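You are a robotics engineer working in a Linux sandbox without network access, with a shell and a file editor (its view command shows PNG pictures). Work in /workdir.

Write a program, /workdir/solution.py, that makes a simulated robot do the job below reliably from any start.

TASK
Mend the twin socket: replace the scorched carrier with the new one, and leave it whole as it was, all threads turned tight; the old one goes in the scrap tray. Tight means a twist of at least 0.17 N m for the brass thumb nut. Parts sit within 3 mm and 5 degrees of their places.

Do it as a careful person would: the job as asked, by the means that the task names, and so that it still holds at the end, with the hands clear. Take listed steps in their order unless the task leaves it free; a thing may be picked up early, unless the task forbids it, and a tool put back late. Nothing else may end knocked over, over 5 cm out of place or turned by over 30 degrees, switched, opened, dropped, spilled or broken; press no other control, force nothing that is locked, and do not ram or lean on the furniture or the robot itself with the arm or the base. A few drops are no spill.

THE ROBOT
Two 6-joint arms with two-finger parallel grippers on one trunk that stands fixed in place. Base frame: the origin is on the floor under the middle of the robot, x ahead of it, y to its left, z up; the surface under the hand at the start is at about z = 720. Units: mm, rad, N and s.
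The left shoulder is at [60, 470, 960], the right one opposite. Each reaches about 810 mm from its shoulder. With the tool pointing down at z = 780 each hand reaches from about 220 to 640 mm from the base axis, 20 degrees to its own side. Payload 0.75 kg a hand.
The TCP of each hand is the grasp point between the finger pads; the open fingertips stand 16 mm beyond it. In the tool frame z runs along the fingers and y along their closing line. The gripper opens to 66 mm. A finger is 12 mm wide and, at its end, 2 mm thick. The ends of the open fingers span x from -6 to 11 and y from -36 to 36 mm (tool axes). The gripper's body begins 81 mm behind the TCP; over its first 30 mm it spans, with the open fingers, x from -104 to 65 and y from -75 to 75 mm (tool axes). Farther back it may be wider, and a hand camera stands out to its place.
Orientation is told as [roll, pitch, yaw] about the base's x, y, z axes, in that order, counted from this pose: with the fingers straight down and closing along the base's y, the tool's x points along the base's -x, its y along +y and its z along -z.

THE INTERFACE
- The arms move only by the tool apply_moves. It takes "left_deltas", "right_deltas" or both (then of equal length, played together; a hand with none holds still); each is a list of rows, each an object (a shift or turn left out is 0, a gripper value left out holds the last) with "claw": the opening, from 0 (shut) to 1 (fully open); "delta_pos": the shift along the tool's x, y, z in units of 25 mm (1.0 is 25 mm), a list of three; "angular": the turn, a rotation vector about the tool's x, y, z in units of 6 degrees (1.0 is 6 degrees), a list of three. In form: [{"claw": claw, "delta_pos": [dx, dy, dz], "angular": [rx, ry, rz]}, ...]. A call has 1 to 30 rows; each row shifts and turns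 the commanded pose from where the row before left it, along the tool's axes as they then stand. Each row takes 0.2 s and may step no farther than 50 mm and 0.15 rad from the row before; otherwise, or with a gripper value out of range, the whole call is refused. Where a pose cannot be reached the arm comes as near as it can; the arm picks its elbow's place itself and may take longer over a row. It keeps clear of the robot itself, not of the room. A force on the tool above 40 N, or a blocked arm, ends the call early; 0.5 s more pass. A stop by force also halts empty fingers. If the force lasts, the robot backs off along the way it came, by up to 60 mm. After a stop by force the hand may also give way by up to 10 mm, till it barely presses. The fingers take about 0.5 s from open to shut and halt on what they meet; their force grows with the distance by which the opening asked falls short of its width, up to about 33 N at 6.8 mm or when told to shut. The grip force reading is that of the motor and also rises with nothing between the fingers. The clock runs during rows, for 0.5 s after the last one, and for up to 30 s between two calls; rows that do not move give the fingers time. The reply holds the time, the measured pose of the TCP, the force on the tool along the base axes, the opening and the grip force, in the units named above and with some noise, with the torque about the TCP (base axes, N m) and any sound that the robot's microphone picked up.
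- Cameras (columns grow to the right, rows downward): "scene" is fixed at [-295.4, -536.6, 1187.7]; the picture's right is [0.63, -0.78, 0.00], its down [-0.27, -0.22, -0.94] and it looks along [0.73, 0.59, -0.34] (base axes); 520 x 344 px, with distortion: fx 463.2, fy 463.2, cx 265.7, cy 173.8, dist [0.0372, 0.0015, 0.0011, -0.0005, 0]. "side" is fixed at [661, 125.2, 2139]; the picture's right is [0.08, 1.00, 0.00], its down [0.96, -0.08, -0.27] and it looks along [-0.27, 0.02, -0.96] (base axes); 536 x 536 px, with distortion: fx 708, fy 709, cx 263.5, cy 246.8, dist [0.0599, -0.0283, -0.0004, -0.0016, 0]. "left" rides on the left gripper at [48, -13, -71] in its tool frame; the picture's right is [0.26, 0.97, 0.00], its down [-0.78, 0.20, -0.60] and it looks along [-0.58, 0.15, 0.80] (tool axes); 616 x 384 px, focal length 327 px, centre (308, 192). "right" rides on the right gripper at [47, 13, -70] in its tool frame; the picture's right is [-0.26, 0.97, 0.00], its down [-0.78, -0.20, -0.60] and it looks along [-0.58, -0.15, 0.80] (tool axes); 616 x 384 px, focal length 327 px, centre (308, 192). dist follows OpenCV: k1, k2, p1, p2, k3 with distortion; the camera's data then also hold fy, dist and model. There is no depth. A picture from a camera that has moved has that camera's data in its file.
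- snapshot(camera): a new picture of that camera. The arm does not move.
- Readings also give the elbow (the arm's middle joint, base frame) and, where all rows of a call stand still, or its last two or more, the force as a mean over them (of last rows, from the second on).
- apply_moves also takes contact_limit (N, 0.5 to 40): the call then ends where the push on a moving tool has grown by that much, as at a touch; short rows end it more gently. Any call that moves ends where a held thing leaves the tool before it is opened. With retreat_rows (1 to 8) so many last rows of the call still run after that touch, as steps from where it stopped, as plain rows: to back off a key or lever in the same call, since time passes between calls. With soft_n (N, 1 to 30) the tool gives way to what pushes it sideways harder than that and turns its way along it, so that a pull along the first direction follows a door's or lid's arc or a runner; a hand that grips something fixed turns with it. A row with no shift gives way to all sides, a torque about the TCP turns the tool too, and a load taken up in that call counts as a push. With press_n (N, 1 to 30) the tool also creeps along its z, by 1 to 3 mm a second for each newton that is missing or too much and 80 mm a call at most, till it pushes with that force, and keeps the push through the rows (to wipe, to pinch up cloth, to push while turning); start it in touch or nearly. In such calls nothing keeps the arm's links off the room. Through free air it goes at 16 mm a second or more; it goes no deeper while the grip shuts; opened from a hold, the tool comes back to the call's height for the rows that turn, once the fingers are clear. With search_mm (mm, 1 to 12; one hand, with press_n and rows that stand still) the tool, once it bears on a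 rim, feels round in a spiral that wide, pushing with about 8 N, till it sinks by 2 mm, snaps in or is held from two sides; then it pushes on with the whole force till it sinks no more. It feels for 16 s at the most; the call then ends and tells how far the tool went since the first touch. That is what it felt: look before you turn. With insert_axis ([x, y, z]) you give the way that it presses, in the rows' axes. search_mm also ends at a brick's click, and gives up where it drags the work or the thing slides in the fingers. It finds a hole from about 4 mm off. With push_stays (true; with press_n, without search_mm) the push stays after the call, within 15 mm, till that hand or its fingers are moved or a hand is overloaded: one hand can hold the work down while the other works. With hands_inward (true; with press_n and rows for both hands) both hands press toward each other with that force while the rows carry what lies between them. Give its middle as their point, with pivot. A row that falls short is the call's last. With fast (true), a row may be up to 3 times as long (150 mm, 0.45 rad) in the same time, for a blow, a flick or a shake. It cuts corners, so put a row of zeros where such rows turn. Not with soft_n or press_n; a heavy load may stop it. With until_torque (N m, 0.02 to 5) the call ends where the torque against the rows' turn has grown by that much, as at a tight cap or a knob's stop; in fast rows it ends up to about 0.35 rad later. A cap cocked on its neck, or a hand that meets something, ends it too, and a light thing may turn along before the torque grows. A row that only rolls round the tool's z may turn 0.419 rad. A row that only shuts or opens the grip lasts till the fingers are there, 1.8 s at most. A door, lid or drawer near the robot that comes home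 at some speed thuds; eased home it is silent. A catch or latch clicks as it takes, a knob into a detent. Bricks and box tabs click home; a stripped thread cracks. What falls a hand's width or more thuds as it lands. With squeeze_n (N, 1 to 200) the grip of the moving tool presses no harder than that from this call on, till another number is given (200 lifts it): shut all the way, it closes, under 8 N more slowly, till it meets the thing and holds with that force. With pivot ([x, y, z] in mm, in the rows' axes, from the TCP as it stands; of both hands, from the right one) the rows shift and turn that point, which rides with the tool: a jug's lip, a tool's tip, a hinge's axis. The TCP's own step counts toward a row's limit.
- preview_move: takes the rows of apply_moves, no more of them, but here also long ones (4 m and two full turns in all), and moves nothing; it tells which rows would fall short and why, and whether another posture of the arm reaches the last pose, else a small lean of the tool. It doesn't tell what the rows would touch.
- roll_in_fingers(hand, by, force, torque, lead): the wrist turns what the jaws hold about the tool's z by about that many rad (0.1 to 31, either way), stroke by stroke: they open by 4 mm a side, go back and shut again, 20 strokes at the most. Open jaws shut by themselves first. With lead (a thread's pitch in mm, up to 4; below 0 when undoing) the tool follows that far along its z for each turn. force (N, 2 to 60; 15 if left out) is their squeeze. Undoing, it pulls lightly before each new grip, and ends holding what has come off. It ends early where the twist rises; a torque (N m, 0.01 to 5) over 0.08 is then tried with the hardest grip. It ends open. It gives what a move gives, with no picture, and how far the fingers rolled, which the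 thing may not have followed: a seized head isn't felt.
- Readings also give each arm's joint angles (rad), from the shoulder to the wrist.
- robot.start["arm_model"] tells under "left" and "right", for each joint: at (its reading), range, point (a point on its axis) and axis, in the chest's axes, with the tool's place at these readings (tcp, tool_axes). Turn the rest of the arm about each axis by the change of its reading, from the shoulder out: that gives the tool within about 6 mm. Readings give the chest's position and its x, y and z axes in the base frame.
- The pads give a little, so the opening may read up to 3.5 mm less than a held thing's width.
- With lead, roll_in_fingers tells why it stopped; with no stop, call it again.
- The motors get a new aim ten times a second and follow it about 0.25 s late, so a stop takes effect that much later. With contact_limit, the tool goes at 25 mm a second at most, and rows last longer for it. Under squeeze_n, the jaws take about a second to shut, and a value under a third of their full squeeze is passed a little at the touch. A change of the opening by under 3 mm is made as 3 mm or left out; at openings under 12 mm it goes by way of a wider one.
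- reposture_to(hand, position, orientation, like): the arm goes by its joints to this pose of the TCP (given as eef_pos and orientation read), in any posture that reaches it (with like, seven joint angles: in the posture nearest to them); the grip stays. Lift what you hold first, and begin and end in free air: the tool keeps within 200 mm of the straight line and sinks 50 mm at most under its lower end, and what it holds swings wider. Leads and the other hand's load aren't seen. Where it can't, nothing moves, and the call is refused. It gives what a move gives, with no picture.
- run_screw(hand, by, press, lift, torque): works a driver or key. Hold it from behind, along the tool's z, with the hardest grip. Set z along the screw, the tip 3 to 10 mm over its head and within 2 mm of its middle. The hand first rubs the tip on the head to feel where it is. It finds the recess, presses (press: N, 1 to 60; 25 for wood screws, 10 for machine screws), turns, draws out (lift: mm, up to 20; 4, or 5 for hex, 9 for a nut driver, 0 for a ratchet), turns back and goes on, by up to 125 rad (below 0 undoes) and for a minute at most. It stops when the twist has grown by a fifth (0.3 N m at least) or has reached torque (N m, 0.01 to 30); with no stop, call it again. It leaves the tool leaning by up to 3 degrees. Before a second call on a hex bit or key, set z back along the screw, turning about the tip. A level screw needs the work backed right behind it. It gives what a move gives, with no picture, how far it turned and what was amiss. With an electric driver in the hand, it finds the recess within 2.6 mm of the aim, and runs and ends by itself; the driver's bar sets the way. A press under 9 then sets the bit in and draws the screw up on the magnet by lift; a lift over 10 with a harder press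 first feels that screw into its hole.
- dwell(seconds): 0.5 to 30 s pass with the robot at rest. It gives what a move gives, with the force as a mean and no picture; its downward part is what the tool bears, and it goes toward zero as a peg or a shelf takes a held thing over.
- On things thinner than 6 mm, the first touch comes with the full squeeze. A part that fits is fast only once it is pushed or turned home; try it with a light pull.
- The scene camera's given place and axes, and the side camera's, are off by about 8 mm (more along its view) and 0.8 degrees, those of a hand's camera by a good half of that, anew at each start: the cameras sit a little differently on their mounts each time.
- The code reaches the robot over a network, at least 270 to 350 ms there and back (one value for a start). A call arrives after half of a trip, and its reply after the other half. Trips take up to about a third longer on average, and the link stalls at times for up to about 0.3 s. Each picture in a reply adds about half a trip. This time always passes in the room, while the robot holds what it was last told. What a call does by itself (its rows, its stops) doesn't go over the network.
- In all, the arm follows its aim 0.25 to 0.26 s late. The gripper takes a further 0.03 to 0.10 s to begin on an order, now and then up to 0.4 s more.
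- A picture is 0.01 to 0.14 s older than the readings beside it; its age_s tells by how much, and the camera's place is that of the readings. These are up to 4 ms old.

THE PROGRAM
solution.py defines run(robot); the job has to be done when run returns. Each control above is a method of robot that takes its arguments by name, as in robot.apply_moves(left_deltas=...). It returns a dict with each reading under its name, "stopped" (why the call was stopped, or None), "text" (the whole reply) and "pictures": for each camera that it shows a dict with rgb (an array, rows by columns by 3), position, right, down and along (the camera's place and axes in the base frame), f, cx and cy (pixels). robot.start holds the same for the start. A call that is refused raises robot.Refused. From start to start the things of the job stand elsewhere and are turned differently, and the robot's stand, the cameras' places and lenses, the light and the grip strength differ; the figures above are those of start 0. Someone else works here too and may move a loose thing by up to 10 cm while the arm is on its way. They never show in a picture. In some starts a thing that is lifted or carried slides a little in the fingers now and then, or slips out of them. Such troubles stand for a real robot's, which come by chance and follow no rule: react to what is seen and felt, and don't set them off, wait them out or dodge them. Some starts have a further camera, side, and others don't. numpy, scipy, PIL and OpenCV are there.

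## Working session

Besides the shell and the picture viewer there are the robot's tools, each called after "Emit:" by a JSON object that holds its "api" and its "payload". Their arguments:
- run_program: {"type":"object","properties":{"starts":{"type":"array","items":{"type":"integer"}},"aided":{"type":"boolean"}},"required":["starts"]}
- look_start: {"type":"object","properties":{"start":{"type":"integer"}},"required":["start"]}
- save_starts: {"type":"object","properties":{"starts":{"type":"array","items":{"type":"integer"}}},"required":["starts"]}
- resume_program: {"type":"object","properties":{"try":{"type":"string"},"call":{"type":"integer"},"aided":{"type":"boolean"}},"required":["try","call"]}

Start 0 reads:
time_s: 0.0
left_eef_pos: [343.9, 83.2, 976.2]
left_orientation: [0.01, 0.007, 0.0]
left_ft_force: [-0.4, 0.4, -0.8]
left_moment: [-0.01, -0.02, 0.01]
left_gripper_width: 65.9
left_gripper_force: 0.1
left_joint angles: [0.939, 0.449, 0.0, 1.216, 0.0, 1.489, 0.937]
left_elbow: [169.1, 321.9, 1204.2]
right_eef_pos: [354.5, -222.7, 1058.3]
right_orientation: [-0.007, 0.007, -0.002]
right_ft_force: [0.2, 0.3, 0.5]
right_moment: [0.02, 0.01, 0.02]
right_gripper_width: 65.9
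right_gripper_force: 0.1
right_joint angles: [0.698, 0.093, 0.0, 1.463, 0.0, 1.597, 0.698]
right_elbow: [126.1, -414.0, 1252.9]
chest position: [-0.0, 0.1, 960.0]
chest axes: [[1.0, -0.0002, 0.0], [0.0002, 1.0, 0.0], [0.0, 0.0, 1.0]]
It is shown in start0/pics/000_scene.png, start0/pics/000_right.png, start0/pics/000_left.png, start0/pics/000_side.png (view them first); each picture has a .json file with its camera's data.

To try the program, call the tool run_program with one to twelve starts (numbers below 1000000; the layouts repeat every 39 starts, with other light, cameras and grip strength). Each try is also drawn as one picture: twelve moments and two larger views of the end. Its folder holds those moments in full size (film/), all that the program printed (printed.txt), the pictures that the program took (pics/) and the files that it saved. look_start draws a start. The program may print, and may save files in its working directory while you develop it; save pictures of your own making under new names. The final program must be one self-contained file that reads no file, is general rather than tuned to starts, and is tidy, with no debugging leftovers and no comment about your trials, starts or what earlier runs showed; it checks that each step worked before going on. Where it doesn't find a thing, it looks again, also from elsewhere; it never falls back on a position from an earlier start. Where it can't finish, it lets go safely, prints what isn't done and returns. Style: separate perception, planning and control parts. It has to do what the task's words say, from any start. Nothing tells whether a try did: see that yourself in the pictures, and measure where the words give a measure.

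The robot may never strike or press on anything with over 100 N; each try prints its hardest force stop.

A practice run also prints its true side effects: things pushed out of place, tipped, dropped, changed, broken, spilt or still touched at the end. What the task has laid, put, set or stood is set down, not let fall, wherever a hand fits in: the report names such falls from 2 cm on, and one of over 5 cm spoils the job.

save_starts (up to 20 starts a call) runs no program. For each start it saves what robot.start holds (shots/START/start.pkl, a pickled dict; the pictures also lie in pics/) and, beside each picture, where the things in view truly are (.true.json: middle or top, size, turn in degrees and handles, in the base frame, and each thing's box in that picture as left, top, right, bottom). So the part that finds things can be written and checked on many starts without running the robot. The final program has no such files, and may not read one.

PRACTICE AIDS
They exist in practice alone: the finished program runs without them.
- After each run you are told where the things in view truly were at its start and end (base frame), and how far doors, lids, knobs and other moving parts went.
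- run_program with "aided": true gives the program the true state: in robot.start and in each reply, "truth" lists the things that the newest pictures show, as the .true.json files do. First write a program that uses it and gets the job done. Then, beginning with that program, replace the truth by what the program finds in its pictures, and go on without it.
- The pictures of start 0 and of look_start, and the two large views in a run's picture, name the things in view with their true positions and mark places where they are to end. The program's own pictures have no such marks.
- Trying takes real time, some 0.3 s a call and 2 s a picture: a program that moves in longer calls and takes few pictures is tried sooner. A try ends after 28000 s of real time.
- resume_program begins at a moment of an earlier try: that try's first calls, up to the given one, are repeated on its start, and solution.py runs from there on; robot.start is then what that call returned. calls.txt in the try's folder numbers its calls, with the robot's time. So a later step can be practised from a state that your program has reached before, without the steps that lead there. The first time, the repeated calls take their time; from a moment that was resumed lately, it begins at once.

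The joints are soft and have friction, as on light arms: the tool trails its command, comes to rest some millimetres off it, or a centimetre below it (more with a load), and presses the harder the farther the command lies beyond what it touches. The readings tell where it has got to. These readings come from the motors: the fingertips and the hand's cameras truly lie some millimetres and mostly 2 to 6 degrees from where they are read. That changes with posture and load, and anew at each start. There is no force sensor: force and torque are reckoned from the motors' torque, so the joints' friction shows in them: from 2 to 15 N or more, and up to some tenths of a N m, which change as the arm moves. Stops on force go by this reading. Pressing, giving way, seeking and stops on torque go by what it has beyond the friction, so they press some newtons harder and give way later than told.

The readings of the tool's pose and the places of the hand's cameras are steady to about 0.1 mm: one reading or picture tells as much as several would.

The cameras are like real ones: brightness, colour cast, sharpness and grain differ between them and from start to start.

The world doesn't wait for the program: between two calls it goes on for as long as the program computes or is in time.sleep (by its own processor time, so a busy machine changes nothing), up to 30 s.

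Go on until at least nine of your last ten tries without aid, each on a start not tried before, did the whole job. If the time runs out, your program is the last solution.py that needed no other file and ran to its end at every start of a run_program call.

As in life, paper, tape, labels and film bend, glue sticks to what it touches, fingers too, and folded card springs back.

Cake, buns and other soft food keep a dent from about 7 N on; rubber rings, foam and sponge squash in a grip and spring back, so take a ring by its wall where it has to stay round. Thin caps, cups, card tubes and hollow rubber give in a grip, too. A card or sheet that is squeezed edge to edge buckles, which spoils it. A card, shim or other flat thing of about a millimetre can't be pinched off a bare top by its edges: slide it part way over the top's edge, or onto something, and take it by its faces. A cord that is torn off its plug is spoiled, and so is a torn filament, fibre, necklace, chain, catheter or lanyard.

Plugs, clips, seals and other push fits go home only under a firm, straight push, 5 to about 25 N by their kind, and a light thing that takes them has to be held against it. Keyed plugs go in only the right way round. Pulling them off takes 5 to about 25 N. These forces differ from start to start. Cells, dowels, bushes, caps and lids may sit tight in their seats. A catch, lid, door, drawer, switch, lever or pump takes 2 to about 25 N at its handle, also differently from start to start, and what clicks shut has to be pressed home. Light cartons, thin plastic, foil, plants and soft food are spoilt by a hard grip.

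```bash
cd /workdir; ls -laR . | head -50; cat start0/pics/*.json; nproc; python3 -V
```

```text
.:
total 16
drwxr-xr-x  4 agent agent 4096 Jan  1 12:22 .
drwxr-xr-x 22 root  root  4096 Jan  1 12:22 ..
drwxr-xr-x  2 agent agent 4096 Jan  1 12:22 pics
drwxr-xr-x  3 agent agent 4096 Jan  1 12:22 start0

./pics:
total 8
drwxr-xr-x 2 agent agent 4096 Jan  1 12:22 .
drwxr-xr-x 4 agent agent 4096 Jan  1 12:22 ..

./start0:
total 12
drwxr-xr-x 3 agent agent 4096 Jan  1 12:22 .
drwxr-xr-x 4 agent agent 4096 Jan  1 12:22 ..
drwxr-xr-x 2 agent agent 4096 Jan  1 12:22 pics

./start0/pics:
total 1404
drwxr-xr-x 2 agent agent   4096 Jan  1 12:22 .
drwxr-xr-x 3 agent agent   4096 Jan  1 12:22 ..
-rw-r--r-- 1 agent agent    193 Jan  1  1970 000_left.json
-rw-r--r-- 1 agent agent 336018 Jan  1  1970 000_left.png
-rw-r--r-- 1 agent agent    198 Jan  1  1970 000_right.json
-rw-r--r-- 1 agent agent 355089 Jan  1  1970 000_right.png
-rw-r--r-- 1 agent agent    274 Jan  1  1970 000_scene.json
-rw-r--r-- 1 agent agent 254075 Jan  1  1970 000_scene.png
-rw-r--r-- 1 agent agent    275 Jan  1  1970 000_side.json
-rw-r--r-- 1 agent agent 454830 Jan  1  1970 000_side.png
{"position": [296.1, 69.6, 1047.6], "right": [-0.2584, 0.966, 0.0103], "down": [0.7787, 0.202, 0.5941], "along": [0.5717, 0.1615, -0.8044], "f": 327.2, "cx": 308.0, "cy": 192.0, "age_s": 0.113}{"position": [307.1, -208.4, 1127.6], "right": [0.2537, 0.9672, -0.0105], "down": [0.7804, -0.1983, 0.593], "along": [0.5715, -0.1587, -0.8051], "f": 327.2, "cx": 308.0, "cy": 192.0, "age_s": 0.113}{"position": [-295.4, -536.6, 1187.7], "right": [0.6282, -0.7781, 0.0], "down": [-0.2674, -0.2159, -0.9391], "along": [0.7307, 0.5899, -0.3437], "f": 463.2, "cx": 265.7, "cy": 173.8, "fy": 463.2, "dist": [0.0372, 0.0015, 0.0011, -0.0005, 0], "model":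 "radial", "age_s": 0.1}{"position": [661.0, 125.2, 2139.0], "right": [0.0796, 0.9968, 0.0], "down": [0.9594, -0.0766, -0.2716], "along": [-0.2708, 0.0216, -0.9624], "f": 708.0, "cx": 263.5, "cy": 246.8, "fy": 709.0, "dist": [0.0599, -0.0283, -0.0004, -0.0016, 0], "model": "radial", "age_s": 0.121}2
Python 3.13.15
```

View /workdir/start0/pics/000_scene.png

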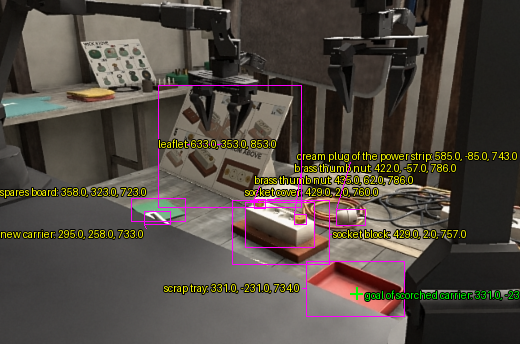

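View /workdir/start0/pics/000_right.png

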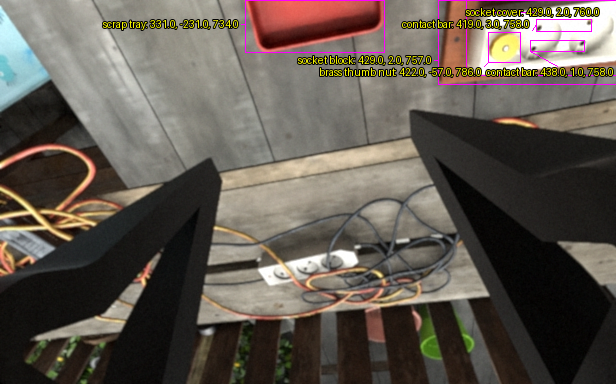

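View /workdir/start0/pics/000_left.png

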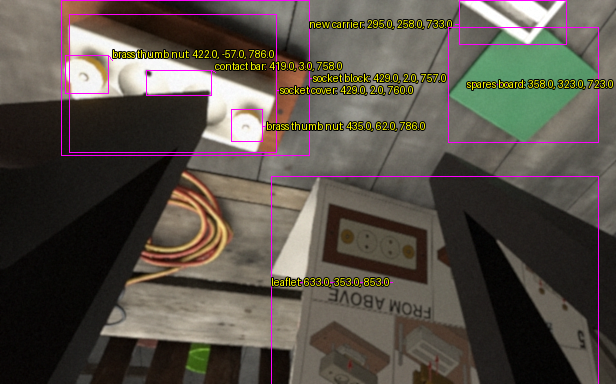

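View /workdir/start0/pics/000_side.png

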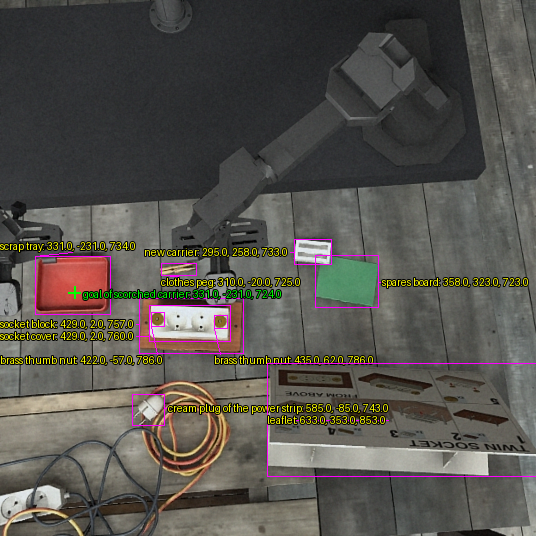

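Emit:
{"api": "save_starts", "payload": {"starts": [0,1,2,3,4,5,6,7,8,9,10,11,12,13,14,15,16,17,18,19]}}

```text
shots/0: start.pkl, pics/000_scene.true.json, pics/000_right.true.json, pics/000_left.true.json, pics/000_side.true.json
shots/1: start.pkl, pics/000_scene.true.json, pics/000_right.true.json, pics/000_left.true.json, pics/000_side.true.json
shots/2: start.pkl, pics/000_scene.true.json, pics/000_right.true.json, pics/000_left.true.json, pics/000_side.true.json
shots/3: start.pkl, pics/000_scene.true.json, pics/000_right.true.json, pics/000_left.true.json, pics/000_side.true.json
shots/4: start.pkl, pics/000_scene.true.json, pics/000_right.true.json, pics/000_left.true.json, pics/000_side.true.json
shots/5: start.pkl, pics/000_scene.true.json, pics/000_right.true.json, pics/000_left.true.json, pics/000_side.true.json
shots/6: start.pkl, pics/000_scene.true.json, pics/000_right.true.json, pics/000_left.true.json, pics/000_side.true.json
shots/7: start.pkl, pics/000_scene.true.json, pics/000_right.true.json, pics/000_left.true.json, pics/000_side.true.json
shots/8: start.pkl, pics/000_scene.true.json, pics/000_right.true.json, pics/000_left.true.json, pics/000_side.true.json
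shots/9: start.pkl, pics/000_scene.true.json, pics/000_right.true.json, pics/000_left.true.json, pics/000_side.true.json
shots/10: start.pkl, pics/000_scene.true.json, pics/000_right.true.json, pics/000_left.true.json, pics/000_side.true.json
shots/11: start.pkl, pics/000_scene.true.json, pics/000_right.true.json, pics/000_left.true.json, pics/000_side.true.json
shots/12: start.pkl, pics/000_scene.true.json, pics/000_right.true.json, pics/000_left.true.json, pics/000_side.true.json
shots/13: start.pkl, pics/000_scene.true.json, pics/000_right.true.json, pics/000_left.true.json, pics/000_side.true.json
shots/14: start.pkl, pics/000_scene.true.json, pics/000_right.true.json, pics/000_left.true.json, pics/000_side.true.json
shots/15: start.pkl, pics/000_scene.true.json, pics/000_right.true.json, pics/000_left.true.json, pics/000_side.true.json
shots/16: start.pkl, pics/000_scene.true.json, pics/000_right.true.json, pics/000_left.true.json, pics/000_side.true.json
shots/17: start.pkl, pics/000_scene.true.json, pics/000_right.true.json, pics/000_left.true.json, pics/000_side.true.json
shots/18: start.pkl, pics/000_scene.true.json, pics/000_right.true.json, pics/000_left.true.json, pics/000_side.true.json
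shots/19: start.pkl, pics/000_scene.true.json, pics/000_right.true.json, pics/000_left.true.json, pics/000_side.true.json
```

```bash
cd /workdir; for c in scene side left right; do cat shots/0/pics/000_$c.true.json; echo; echo; done; ls shots/0/pics; python3 -c "
import pickle
d=pickle.load(open('shots/0/start.pkl','rb'))
for k,v in d.items():
    if k=='pictures':
        for c,p in v.items(): print(c,{a:(b.shape if a=='rgb' else b) for a,b in p.items()})
    else: print(k,v)
"
```

```text
{"time_s": 0.0, "things": [{"name": "socket block", "centre": [429.0, 2.0, 757.0], "size": [200.0, 100.0, 74.0], "yaw": -96.0, "tilt": 0, "foot_top_z": [720.0, 794.0], "box": [232, 200, 329, 264]}, {"name": "new carrier", "centre": [295.0, 258.0, 733.0], "size": [72.0, 42.0, 17.0], "yaw": -101.0, "tilt": 6, "foot_top_z": [720.0, 745.0], "box": [144, 211, 170, 224]}, {"name": "socket cover", "centre": [429.0, 2.0, 760.0], "size": [152.0, 58.0, 40.0], "yaw": -96.0, "tilt": 0, "foot_top_z": [740.0, 780.0], "box": [245, 202, 314, 247]}, {"name": "contact bar", "centre": [419.0, 3.0, 758.0], "size": [58.0, 8.0, 20.0], "yaw": -96.0, "tilt": 0, "foot_top_z": [748.0, 768.0]}, {"name": "contact bar", "centre": [438.0, 1.0, 758.0], "size": [58.0, 8.0, 20.0], "yaw": -96.0, "tilt": 0, "foot_top_z": [748.0, 768.0]}, {"name": "brass thumb nut", "centre": [435.0, 62.0, 786.0], "size": [25.0, 25.0, 13.0], "yaw": -96.0, "tilt": 0, "foot_top_z": [780.0, 793.0], "box": [254, 199, 265, 208]}, {"name": "brass thumb nut", "centre": [422.0, -57.0, 786.0], "size": [25.0, 25.0, 13.0], "yaw": -96.0, "tilt": 0, "foot_top_z": [780.0, 793.0], "box": [294, 214, 306, 224]}, {"name": "scrap tray", "top": [331.0, -231.0, 724.0], "size": [134.0, 104.0], "yaw": -93.0}, {"name": "clothes peg", "centre": [310.0, -20.0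, 725.0], "size": [72.0, 12.0, 10.0], "yaw": -85.0, "tilt": 0, "foot_top_z": [720.0, 730.0]}, {"name": "scrap tray", "centre": [331.0, -231.0, 734.0], "size": [140.0, 110.0, 28.0], "yaw": -93.0, "tilt": 0, "foot_top_z": [720.0, 748.0], "box": [306, 261, 404, 316]}, {"name": "spares board", "centre": [358.0, 323.0, 723.0], "size": [120.0, 90.0, 6.0], "yaw": -104.0, "tilt": 0, "foot_top_z": [720.0, 726.0], "box": [131, 198, 185, 221]}, {"name": "cream plug of the power strip", "centre": [585.0, -85.0, 743.0], "size": [35.0, 37.0, 65.0], "yaw": -139.0, "tilt": 92, "foot_top_z": [720.0, 765.0], "box": [336, 209, 365, 225]}, {"name": "leaflet", "centre": [633.0, 353.0, 853.0], "size": [420.0, 193.0, 265.0], "yaw": -96.0, "tilt": 0, "foot_top_z": [720.0, 985.0], "box": [158, 85, 301, 207]}]}

{"time_s": 0.0, "things": [{"name": "socket block", "centre": [429.0, 2.0, 757.0], "size": [200.0, 100.0, 74.0], "yaw": -96.0, "tilt": 0, "foot_top_z": [720.0, 794.0], "box": [139, 298, 243, 353]}, {"name": "new carrier", "centre": [295.0, 258.0, 733.0], "size": [72.0, 42.0, 17.0], "yaw": -101.0, "tilt": 6, "foot_top_z": [720.0, 745.0], "box": [294, 239, 331, 264]}, {"name": "socket cover", "centre": [429.0, 2.0, 760.0], "size": [152.0, 58.0, 40.0], "yaw": -96.0, "tilt": 0, "foot_top_z": [740.0, 780.0], "box": [149, 305, 230, 341]}, {"name": "contact bar", "centre": [419.0, 3.0, 758.0], "size": [58.0, 8.0, 20.0], "yaw": -96.0, "tilt": 0, "foot_top_z": [748.0, 768.0]}, {"name": "contact bar", "centre": [438.0, 1.0, 758.0], "size": [58.0, 8.0, 20.0], "yaw": -96.0, "tilt": 0, "foot_top_z": [748.0, 768.0]}, {"name": "brass thumb nut", "centre": [435.0, 62.0, 786.0], "size": [25.0, 25.0, 13.0], "yaw": -96.0, "tilt": 0, "foot_top_z": [780.0, 793.0], "box": [214, 315, 227, 328]}, {"name": "brass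 thumb nut", "centre": [422.0, -57.0, 786.0], "size": [25.0, 25.0, 13.0], "yaw": -96.0, "tilt": 0, "foot_top_z": [780.0, 793.0], "box": [151, 312, 164, 326]}, {"name": "scrap tray", "top": [331.0, -231.0, 724.0], "size": [134.0, 104.0], "yaw": -93.0}, {"name": "clothes peg", "centre": [310.0, -20.0, 725.0], "size": [72.0, 12.0, 10.0], "yaw": -85.0, "tilt": 0, "foot_top_z": [720.0, 730.0], "box": [161, 263, 196, 275]}, {"name": "scrap tray", "centre": [331.0, -231.0, 734.0], "size": [140.0, 110.0, 28.0], "yaw": -93.0, "tilt": 0, "foot_top_z": [720.0, 748.0], "box": [35, 256, 110, 314]}, {"name": "spares board", "centre": [358.0, 323.0, 723.0], "size": [120.0, 90.0, 6.0], "yaw": -104.0, "tilt": 0, "foot_top_z": [720.0, 726.0], "box": [315, 255, 378, 307]}, {"name": "cream plug of the power strip", "centre": [585.0, -85.0, 743.0], "size": [35.0, 37.0, 65.0], "yaw": -139.0, "tilt": 92, "foot_top_z": [720.0, 765.0], "box": [132, 394, 164, 425]}, {"name": "leaflet", "centre": [633.0, 353.0, 853.0], "size": [420.0, 193.0, 265.0], "yaw": -96.0, "tilt": 0, "foot_top_z": [720.0, 985.0], "box": [267, 363, 540, 476]}]}

{"time_s": 0.0, "things": [{"name": "socket block", "centre": [429.0, 2.0, 757.0], "size": [200.0, 100.0, 74.0], "yaw": -96.0, "tilt": 0, "foot_top_z": [720.0, 794.0], "box": [61, 0, 309, 155]}, {"name": "new carrier", "centre": [295.0, 258.0, 733.0], "size": [72.0, 42.0, 17.0], "yaw": -101.0, "tilt": 6, "foot_top_z": [720.0, 745.0], "box": [459, 0, 566, 44]}, {"name": "socket cover", "centre": [429.0, 2.0, 760.0], "size": [152.0, 58.0, 40.0], "yaw": -96.0, "tilt": 0, "foot_top_z": [740.0, 780.0], "box": [69, 14, 276, 152]}, {"name": "contact bar", "centre": [419.0, 3.0, 758.0], "size": [58.0, 8.0, 20.0], "yaw": -96.0, "tilt": 0, "foot_top_z": [748.0, 768.0], "box":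 [146, 70, 211, 95]}, {"name": "contact bar", "centre": [438.0, 1.0, 758.0], "size": [58.0, 8.0, 20.0], "yaw": -96.0, "tilt": 0, "foot_top_z": [748.0, 768.0]}, {"name": "brass thumb nut", "centre": [435.0, 62.0, 786.0], "size": [25.0, 25.0, 13.0], "yaw": -96.0, "tilt": 0, "foot_top_z": [780.0, 793.0], "box": [231, 109, 262, 141]}, {"name": "brass thumb nut", "centre": [422.0, -57.0, 786.0], "size": [25.0, 25.0, 13.0], "yaw": -96.0, "tilt": 0, "foot_top_z": [780.0, 793.0], "box": [65, 55, 108, 93]}, {"name": "scrap tray", "top": [331.0, -231.0, 724.0], "size": [134.0, 104.0], "yaw": -93.0}, {"name": "clothes peg", "centre": [310.0, -20.0, 725.0], "size": [72.0, 12.0, 10.0], "yaw": -85.0, "tilt": 0, "foot_top_z": [720.0, 730.0]}, {"name": "scrap tray", "centre": [331.0, -231.0, 734.0], "size": [140.0, 110.0, 28.0], "yaw": -93.0, "tilt": 0, "foot_top_z": [720.0, 748.0]}, {"name": "spares board", "centre": [358.0, 323.0, 723.0], "size": [120.0, 90.0, 6.0], "yaw": -104.0, "tilt": 0, "foot_top_z": [720.0, 726.0], "box": [448, 27, 598, 142]}, {"name": "cream plug of the power strip", "centre": [585.0, -85.0, 743.0], "size": [35.0, 37.0, 65.0], "yaw": -139.0, "tilt": 92, "foot_top_z": [720.0, 765.0]}, {"name": "leaflet", "centre": [633.0, 353.0, 853.0], "size": [420.0, 193.0, 265.0], "yaw": -96.0, "tilt": 0, "foot_top_z": [720.0, 985.0], "box": [271, 176, 598, 384]}]}

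{"time_s": 0.0, "things": [{"name": "socket block", "centre": [429.0, 2.0, 757.0], "size": [200.0, 100.0, 74.0], "yaw": -96.0, "tilt": 0, "foot_top_z": [720.0, 794.0], "box": [438, 0, 616, 84]}, {"name": "new carrier", "centre": [295.0, 258.0, 733.0], "size": [72.0, 42.0, 17.0], "yaw": -101.0, "tilt": 6, "foot_top_z": [720.0, 745.0]}, {"name": "socket cover", "centre": [429.0, 2.0, 760.0], "size": [152.0, 58.0, 40.0], "yaw": -96.0, "tilt": 0, "foot_top_z": [740.0, 780.0], "box": [466, 0, 616, 75]}, {"name": "contact bar", "centre": [419.0, 3.0, 758.0], "size": [58.0, 8.0, 20.0], "yaw": -96.0, "tilt": 0, "foot_top_z": [748.0, 768.0], "box": [536, 19, 591, 31]}, {"name": "contact bar", "centre": [438.0, 1.0, 758.0], "size": [58.0, 8.0, 20.0], "yaw": -96.0, "tilt": 0, "foot_top_z": [748.0, 768.0], "box": [530, 40, 584, 51]}, {"name": "brass thumb nut", "centre": [435.0, 62.0, 786.0], "size": [25.0, 25.0, 13.0], "yaw": -96.0, "tilt": 0, "foot_top_z": [780.0, 793.0]}, {"name": "brass thumb nut", "centre": [422.0, -57.0, 786.0], "size": [25.0, 25.0, 13.0], "yaw": -96.0, "tilt": 0, "foot_top_z": [780.0, 793.0], "box": [488, 32, 520, 62]}, {"name": "scrap tray", "top": [331.0, -231.0, 724.0], "size": [134.0, 104.0], "yaw": -93.0}, {"name": "clothes peg", "centre": [310.0, -20.0, 725.0], "size": [72.0, 12.0, 10.0], "yaw": -85.0, "tilt": 0, "foot_top_z": [720.0, 730.0]}, {"name": "scrap tray", "centre": [331.0, -231.0, 734.0], "size": [140.0, 110.0, 28.0], "yaw": -93.0, "tilt": 0, "foot_top_z": [720.0, 748.0], "box": [245, 0, 384, 52]}, {"name": "spares board", "centre": [358.0, 323.0, 723.0], "size": [120.0, 90.0, 6.0], "yaw": -104.0, "tilt": 0, "foot_top_z": [720.0, 726.0]}, {"name": "cream plug of the power strip", "centre": [585.0, -85.0, 743.0], "size": [35.0, 37.0, 65.0], "yaw":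 -139.0, "tilt": 92, "foot_top_z": [720.0, 765.0]}, {"name": "leaflet", "centre": [633.0, 353.0, 853.0], "size": [420.0, 193.0, 265.0], "yaw": -96.0, "tilt": 0, "foot_top_z": [720.0, 985.0]}]}

000_left.json
000_left.png
000_left.true.json
000_right.json
000_right.png
000_right.true.json
000_scene.json
000_scene.png
000_scene.true.json
000_side.json
000_side.png
000_side.true.json
stopped None
text time_s: 0.0
left_eef_pos: [343.9, 83.2, 976.2]
left_orientation: [0.01, 0.007, 0.0]
left_ft_force: [-0.4, 0.4, -0.8]
left_moment: [-0.01, -0.02, 0.01]
left_gripper_width: 65.9
left_gripper_force: 0.1
left_joint angles: [0.939, 0.449, 0.0, 1.216, 0.0, 1.489, 0.937]
left_elbow: [169.1, 321.9, 1204.2]
right_eef_pos: [354.5, -222.7, 1058.3]
right_orientation: [-0.007, 0.007, -0.002]
right_ft_force: [0.2, 0.3, 0.5]
right_moment: [0.02, 0.01, 0.02]
right_gripper_width: 65.9
right_gripper_force: 0.1
right_joint angles: [0.698, 0.093, 0.0, 1.463, 0.0, 1.597, 0.698]
right_elbow: [126.1, -414.0, 1252.9]
chest position: [-0.0, 0.1, 960.0]
chest axes: [[1.0, -0.0002, 0.0], [0.0002, 1.0, 0.0], [0.0, 0.0, 1.0]]
time_s 0.0
left_eef_pos [343.9, 83.2, 976.2]
left_orientation [0.01, 0.007, 0.0]
left_ft_force [-0.4, 0.4, -0.8]
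left_moment [-0.01, -0.02, 0.01]
left_gripper_width 65.9
left_gripper_force 0.1
left_joint angles [0.939, 0.449, 0.0, 1.216, 0.0, 1.489, 0.937]
left_elbow [169.1, 321.9, 1204.2]
right_eef_pos [354.5, -222.7, 1058.3]
right_orientation [-0.007, 0.007, -0.002]
right_ft_force [0.2, 0.3, 0.5]
right_moment [0.02, 0.01, 0.02]
right_gripper_width 65.9
right_gripper_force 0.1
right_joint angles [0.698, 0.093, 0.0, 1.463, 0.0, 1.597, 0.698]
right_elbow [126.1, -414.0, 1252.9]
chest position [-0.0, 0.1, 960.0]
chest axes [[1.0, -0.0002, 0.0], [0.0002, 1.0, 0.0], [0.0, 0.0, 1.0]]
scene {'position': array([-295.4, -536.6, 1187.7]), 'right': array([ 0.6282, -0.7781,  0.    ]), 'down': array([-0.2674, -0.2159, -0.9391]), 'along': array([ 0.7307,  0.5899, -0.3437]), 'f': 463.2, 'cx': 265.7, 'cy': 173.8, 'fy': 463.2, 'dist': array([ 0.0372,  0.0015,  0.0011, -0.0005,  0.    ]), 'model': 'radial', 'age_s': 0.1, 'rgb': (344, 520, 3)}
right {'position': array([ 307.1, -208.4, 1127.6]), 'right': array([ 0.2537,  0.9672, -0.0105]), 'down': array([ 0.7804, -0.1983,  0.593 ]), 'along': array([ 0.5715, -0.1587, -0.8051]), 'f': 327.2, 'cx': 308.0, 'cy': 192.0, 'age_s': 0.113, 'rgb': (384, 616, 3)}
left {'position': array([ 296.1,   69.6, 1047.6]), 'right': array([-0.2584,  0.966 ,  0.0103]), 'down': array([0.7787, 0.202 , 0.5941]), 'along': array([ 0.5717,  0.1615, -0.8044]), 'f': 327.2, 'cx': 308.0, 'cy': 192.0, 'age_s': 0.113, 'rgb': (384, 616, 3)}
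side {'position': array([ 661. ,  125.2, 2139. ]), 'right': array([0.0796, 0.9968, 0.    ]), 'down': array([ 0.9594, -0.0766, -0.2716]), 'along': array([-0.2708,  0.0216, -0.9624]), 'f': 708.0, 'cx': 263.5, 'cy': 246.8, 'fy': 709.0, 'dist': array([ 0.0599, -0.0283, -0.0004, -0.0016,  0.    ]), 'model': 'radial', 'age_s': 0.121, 'rgb': (536, 536, 3)}
arm_model {'left': {'at': [0.93829, 0.44872, 0.00017, 1.21719, -0.0007, 1.48894, 0.93759], 'range': [[-3.05433, 3.05433], [-1.81514, 1.22173], [0.0, 0.0], [0.03491, 3.10669], [-3.05433, 3.05433], [-1.8326, 2.19911], [-3.05433, 3.05433]], 'point': [[60.0, 470.0, -48.0], [60.0, 470.0, 0.0], [60.0, 470.0, 0.0], [168.7, 321.7, 244.5], [286.3, 161.2, 225.5], [345.2, 80.9, 216.0], [344.4, 82.0, 111.2]], 'axis': [[0.0, 0.0, -1.0], [0.8066, 0.5911, 0.0], [0.0, 0.0, 0.0], [0.8066, 0.5911, 0.0], [-0.5885, 0.8029, 0.095], [0.8066, 0.5911, 0.0007], [0.0073, -0.0112, 0.9999]], 'slides': [False, False, False, False, False, False, False], 'tcp': [343.8, 83.1, 16.2], 'tool_axes': [[-1.0, 0.0, 0.0066], [0.0001, 0.9999, 0.0112], [-0.0066, 0.0112, -0.9999]]}, 'right': {'at': [0.69866, 0.0918, 0.00017, 1.46346, 0.00017, 1.59733, 0.69848], 'range': [[-3.05433, 3.05433], [-1.81514, 1.22173], [0.0, 0.0], [0.03491, 3.10669], [-3.05433, 3.05433], [-1.8326, 2.19911], [-3.05433, 3.05433]], 'point': [[60.0, -470.0, -48.1], [60.0, -470.0, 0.0], [60.0, -470.0, 0.0], [126.5, -414.2, 293.3], [279.6, -285.5, 296.4], [356.1, -221.2, 298.0], [355.3, -221.9, 193.2]], 'axis': [[0.0, 0.0, 1.0], [-0.6432, 0.7657, 0.0], [0.0, 0.0, 0.0], [-0.6432, 0.7657, 0.0], [0.7656, 0.6431, 0.0156], [-0.6432, 0.7657, 0.0002], [-0.0085, -0.0068, -0.9999]], 'slides': [False, False, False, False, False, False, False], 'tcp': [354.5, -222.6, 98.2], 'tool_axes': [[-1.0, 0.0007, 0.0077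], [0.0006, 1.0, -0.0068], [-0.0077, -0.0068, -0.9999]]}}
```

Emit:
{"api": "save_starts", "payload": {"starts": [20,21,22,23,24,25,26,27,28,29,30,31,32,33,34,35,36,37,38]}}

```text
shots/20: start.pkl, pics/000_scene.true.json, pics/000_right.true.json, pics/000_left.true.json, pics/000_side.true.json
shots/21: start.pkl, pics/000_scene.true.json, pics/000_right.true.json, pics/000_left.true.json, pics/000_side.true.json
shots/22: start.pkl, pics/000_scene.true.json, pics/000_right.true.json, pics/000_left.true.json, pics/000_side.true.json
shots/23: start.pkl, pics/000_scene.true.json, pics/000_right.true.json, pics/000_left.true.json, pics/000_side.true.json
shots/24: start.pkl, pics/000_scene.true.json, pics/000_right.true.json, pics/000_left.true.json, pics/000_side.true.json
shots/25: start.pkl, pics/000_scene.true.json, pics/000_right.true.json, pics/000_left.true.json, pics/000_side.true.json
shots/26: start.pkl, pics/000_scene.true.json, pics/000_right.true.json, pics/000_left.true.json, pics/000_side.true.json
shots/27: start.pkl, pics/000_scene.true.json, pics/000_right.true.json, pics/000_left.true.json, pics/000_side.true.json
shots/28: start.pkl, pics/000_scene.true.json, pics/000_right.true.json, pics/000_left.true.json, pics/000_side.true.json
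shots/29: start.pkl, pics/000_scene.true.json, pics/000_right.true.json, pics/000_left.true.json, pics/000_side.true.json
shots/30: start.pkl, pics/000_scene.true.json, pics/000_right.true.json, pics/000_left.true.json, pics/000_side.true.json
shots/31: start.pkl, pics/000_scene.true.json, pics/000_right.true.json, pics/000_left.true.json, pics/000_side.true.json
shots/32: start.pkl, pics/000_scene.true.json, pics/000_right.true.json, pics/000_left.true.json, pics/000_side.true.json
shots/33: start.pkl, pics/000_scene.true.json, pics/000_right.true.json, pics/000_left.true.json, pics/000_side.true.json
shots/34: start.pkl, pics/000_scene.true.json, pics/000_right.true.json, pics/000_left.true.json, pics/000_side.true.json
shots/35: start.pkl, pics/000_scene.true.json, pics/000_right.true.json, pics/000_left.true.json, pics/000_side.true.json
shots/36: start.pkl, pics/000_scene.true.json, pics/000_right.true.json, pics/000_left.true.json, pics/000_side.true.json
shots/37: start.pkl, pics/000_scene.true.json, pics/000_right.true.json, pics/000_left.true.json, pics/000_side.true.json
shots/38: start.pkl, pics/000_scene.true.json, pics/000_right.true.json, pics/000_left.true.json, pics/000_side.true.json
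```

```bash
cd /workdir; mkdir -p tools; cat > tools/summ.py <<'E'
import json,glob,pickle,os
for s in range(39):
    d=pickle.load(open(f'shots/{s}/start.pkl','rb'))
    th={}
    for f in glob.glob(f'shots/{s}/pics/*.true.json'):
        for t in json.load(open(f))['things']:
            key=(t['name'],tuple(t.get('centre',t.get('top'))))
            th[key]=t
    print('==',s,list(d['pictures']),d['left_eef_pos'],d['right_eef_pos'],d['chest position'],d['pictures']['scene']['position'])
    for k,t in sorted(th.items()):
        if 'centre' in t: print('   ',t['name'],t['centre'],t['size'],t['yaw'],t['tilt'],t['foot_top_z'])
E
python3 tools/summ.py > summ.txt; head -150 summ.txt; cut -d'[' -f1 summ.txt | grep -v == | sort | uniq -c
```

```text
== 0 ['scene', 'right', 'left', 'side'] [343.9, 83.2, 976.2] [354.5, -222.7, 1058.3] [-0.0, 0.1, 960.0] [-295.4 -536.6 1187.7]
    brass thumb nut [422.0, -57.0, 786.0] [25.0, 25.0, 13.0] -96.0 0 [780.0, 793.0]
    brass thumb nut [435.0, 62.0, 786.0] [25.0, 25.0, 13.0] -96.0 0 [780.0, 793.0]
    clothes peg [310.0, -20.0, 725.0] [72.0, 12.0, 10.0] -85.0 0 [720.0, 730.0]
    contact bar [419.0, 3.0, 758.0] [58.0, 8.0, 20.0] -96.0 0 [748.0, 768.0]
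    contact bar [438.0, 1.0, 758.0] [58.0, 8.0, 20.0] -96.0 0 [748.0, 768.0]
    cream plug of the power strip [585.0, -85.0, 743.0] [35.0, 37.0, 65.0] -139.0 92 [720.0, 765.0]
    leaflet [633.0, 353.0, 853.0] [420.0, 193.0, 265.0] -96.0 0 [720.0, 985.0]
    new carrier [295.0, 258.0, 733.0] [72.0, 42.0, 17.0] -101.0 6 [720.0, 745.0]
    scrap tray [331.0, -231.0, 734.0] [140.0, 110.0, 28.0] -93.0 0 [720.0, 748.0]
    socket block [429.0, 2.0, 757.0] [200.0, 100.0, 74.0] -96.0 0 [720.0, 794.0]
    socket cover [429.0, 2.0, 760.0] [152.0, 58.0, 40.0] -96.0 0 [740.0, 780.0]
    spares board [358.0, 323.0, 723.0] [120.0, 90.0, 6.0] -104.0 0 [720.0, 726.0]
== 1 ['scene', 'right', 'left', 'side'] [416.7, 362.3, 981.3] [287.2, -36.7, 1040.7] [-0.2, -0.0, 959.8] [-267.9 -521.7 1179. ]
    brass thumb nut [446.0, 103.0, 786.0] [25.0, 25.0, 13.0] -93.0 0 [780.0, 793.0]
    brass thumb nut [451.0, 222.0, 786.0] [25.0, 25.0, 13.0] -93.0 0 [780.0, 793.0]
    clothes peg [310.0, 80.0, 725.0] [72.0, 12.0, 10.0] -85.0 0 [720.0, 730.0]
    contact bar [439.0, 163.0, 758.0] [58.0, 8.0, 20.0] -93.0 0 [748.0, 768.0]
    cream plug of the power strip [585.0, 15.0, 743.0] [35.0, 37.0, 65.0] -139.0 92 [720.0, 765.0]
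    leaflet [634.0, 464.0, 853.0] [420.0, 193.0, 265.0] -92.0 0 [720.0, 985.0]
    new carrier [355.0, 506.0, 732.0] [72.0, 42.0, 17.0] -22.0 7 [720.0, 744.0]
    scrap tray [264.0, -130.0, 734.0] [140.0, 110.0, 28.0] -63.0 0 [720.0, 748.0]
    socket block [449.0, 162.0, 757.0] [200.0, 100.0, 74.0] -93.0 0 [720.0, 794.0]
    socket cover [449.0, 162.0, 760.0] [152.0, 58.0, 40.0] -93.0 0 [740.0, 780.0]
    spares board [307.0, 441.0, 723.0] [120.0, 90.0, 6.0] -123.0 0 [720.0, 726.0]
      4     brass thumb nut 
      2     clothes peg 
      3     contact bar 
      2     cream plug of the power strip 
      2     leaflet 
      2     new carrier 
      2     scrap tray 
      2     socket block 
      2     socket cover 
      2     spares board Traceback (most recent call last):
  File "/workdir/tools/summ.py", line 11, in <module>
    if 'centre' in t: print('   ',t['name'],t['centre'],t['size'],t['yaw'],t['tilt'],t['foot_top_z'])
                                                        ~^^^^^^^^
KeyError: 'size'
```

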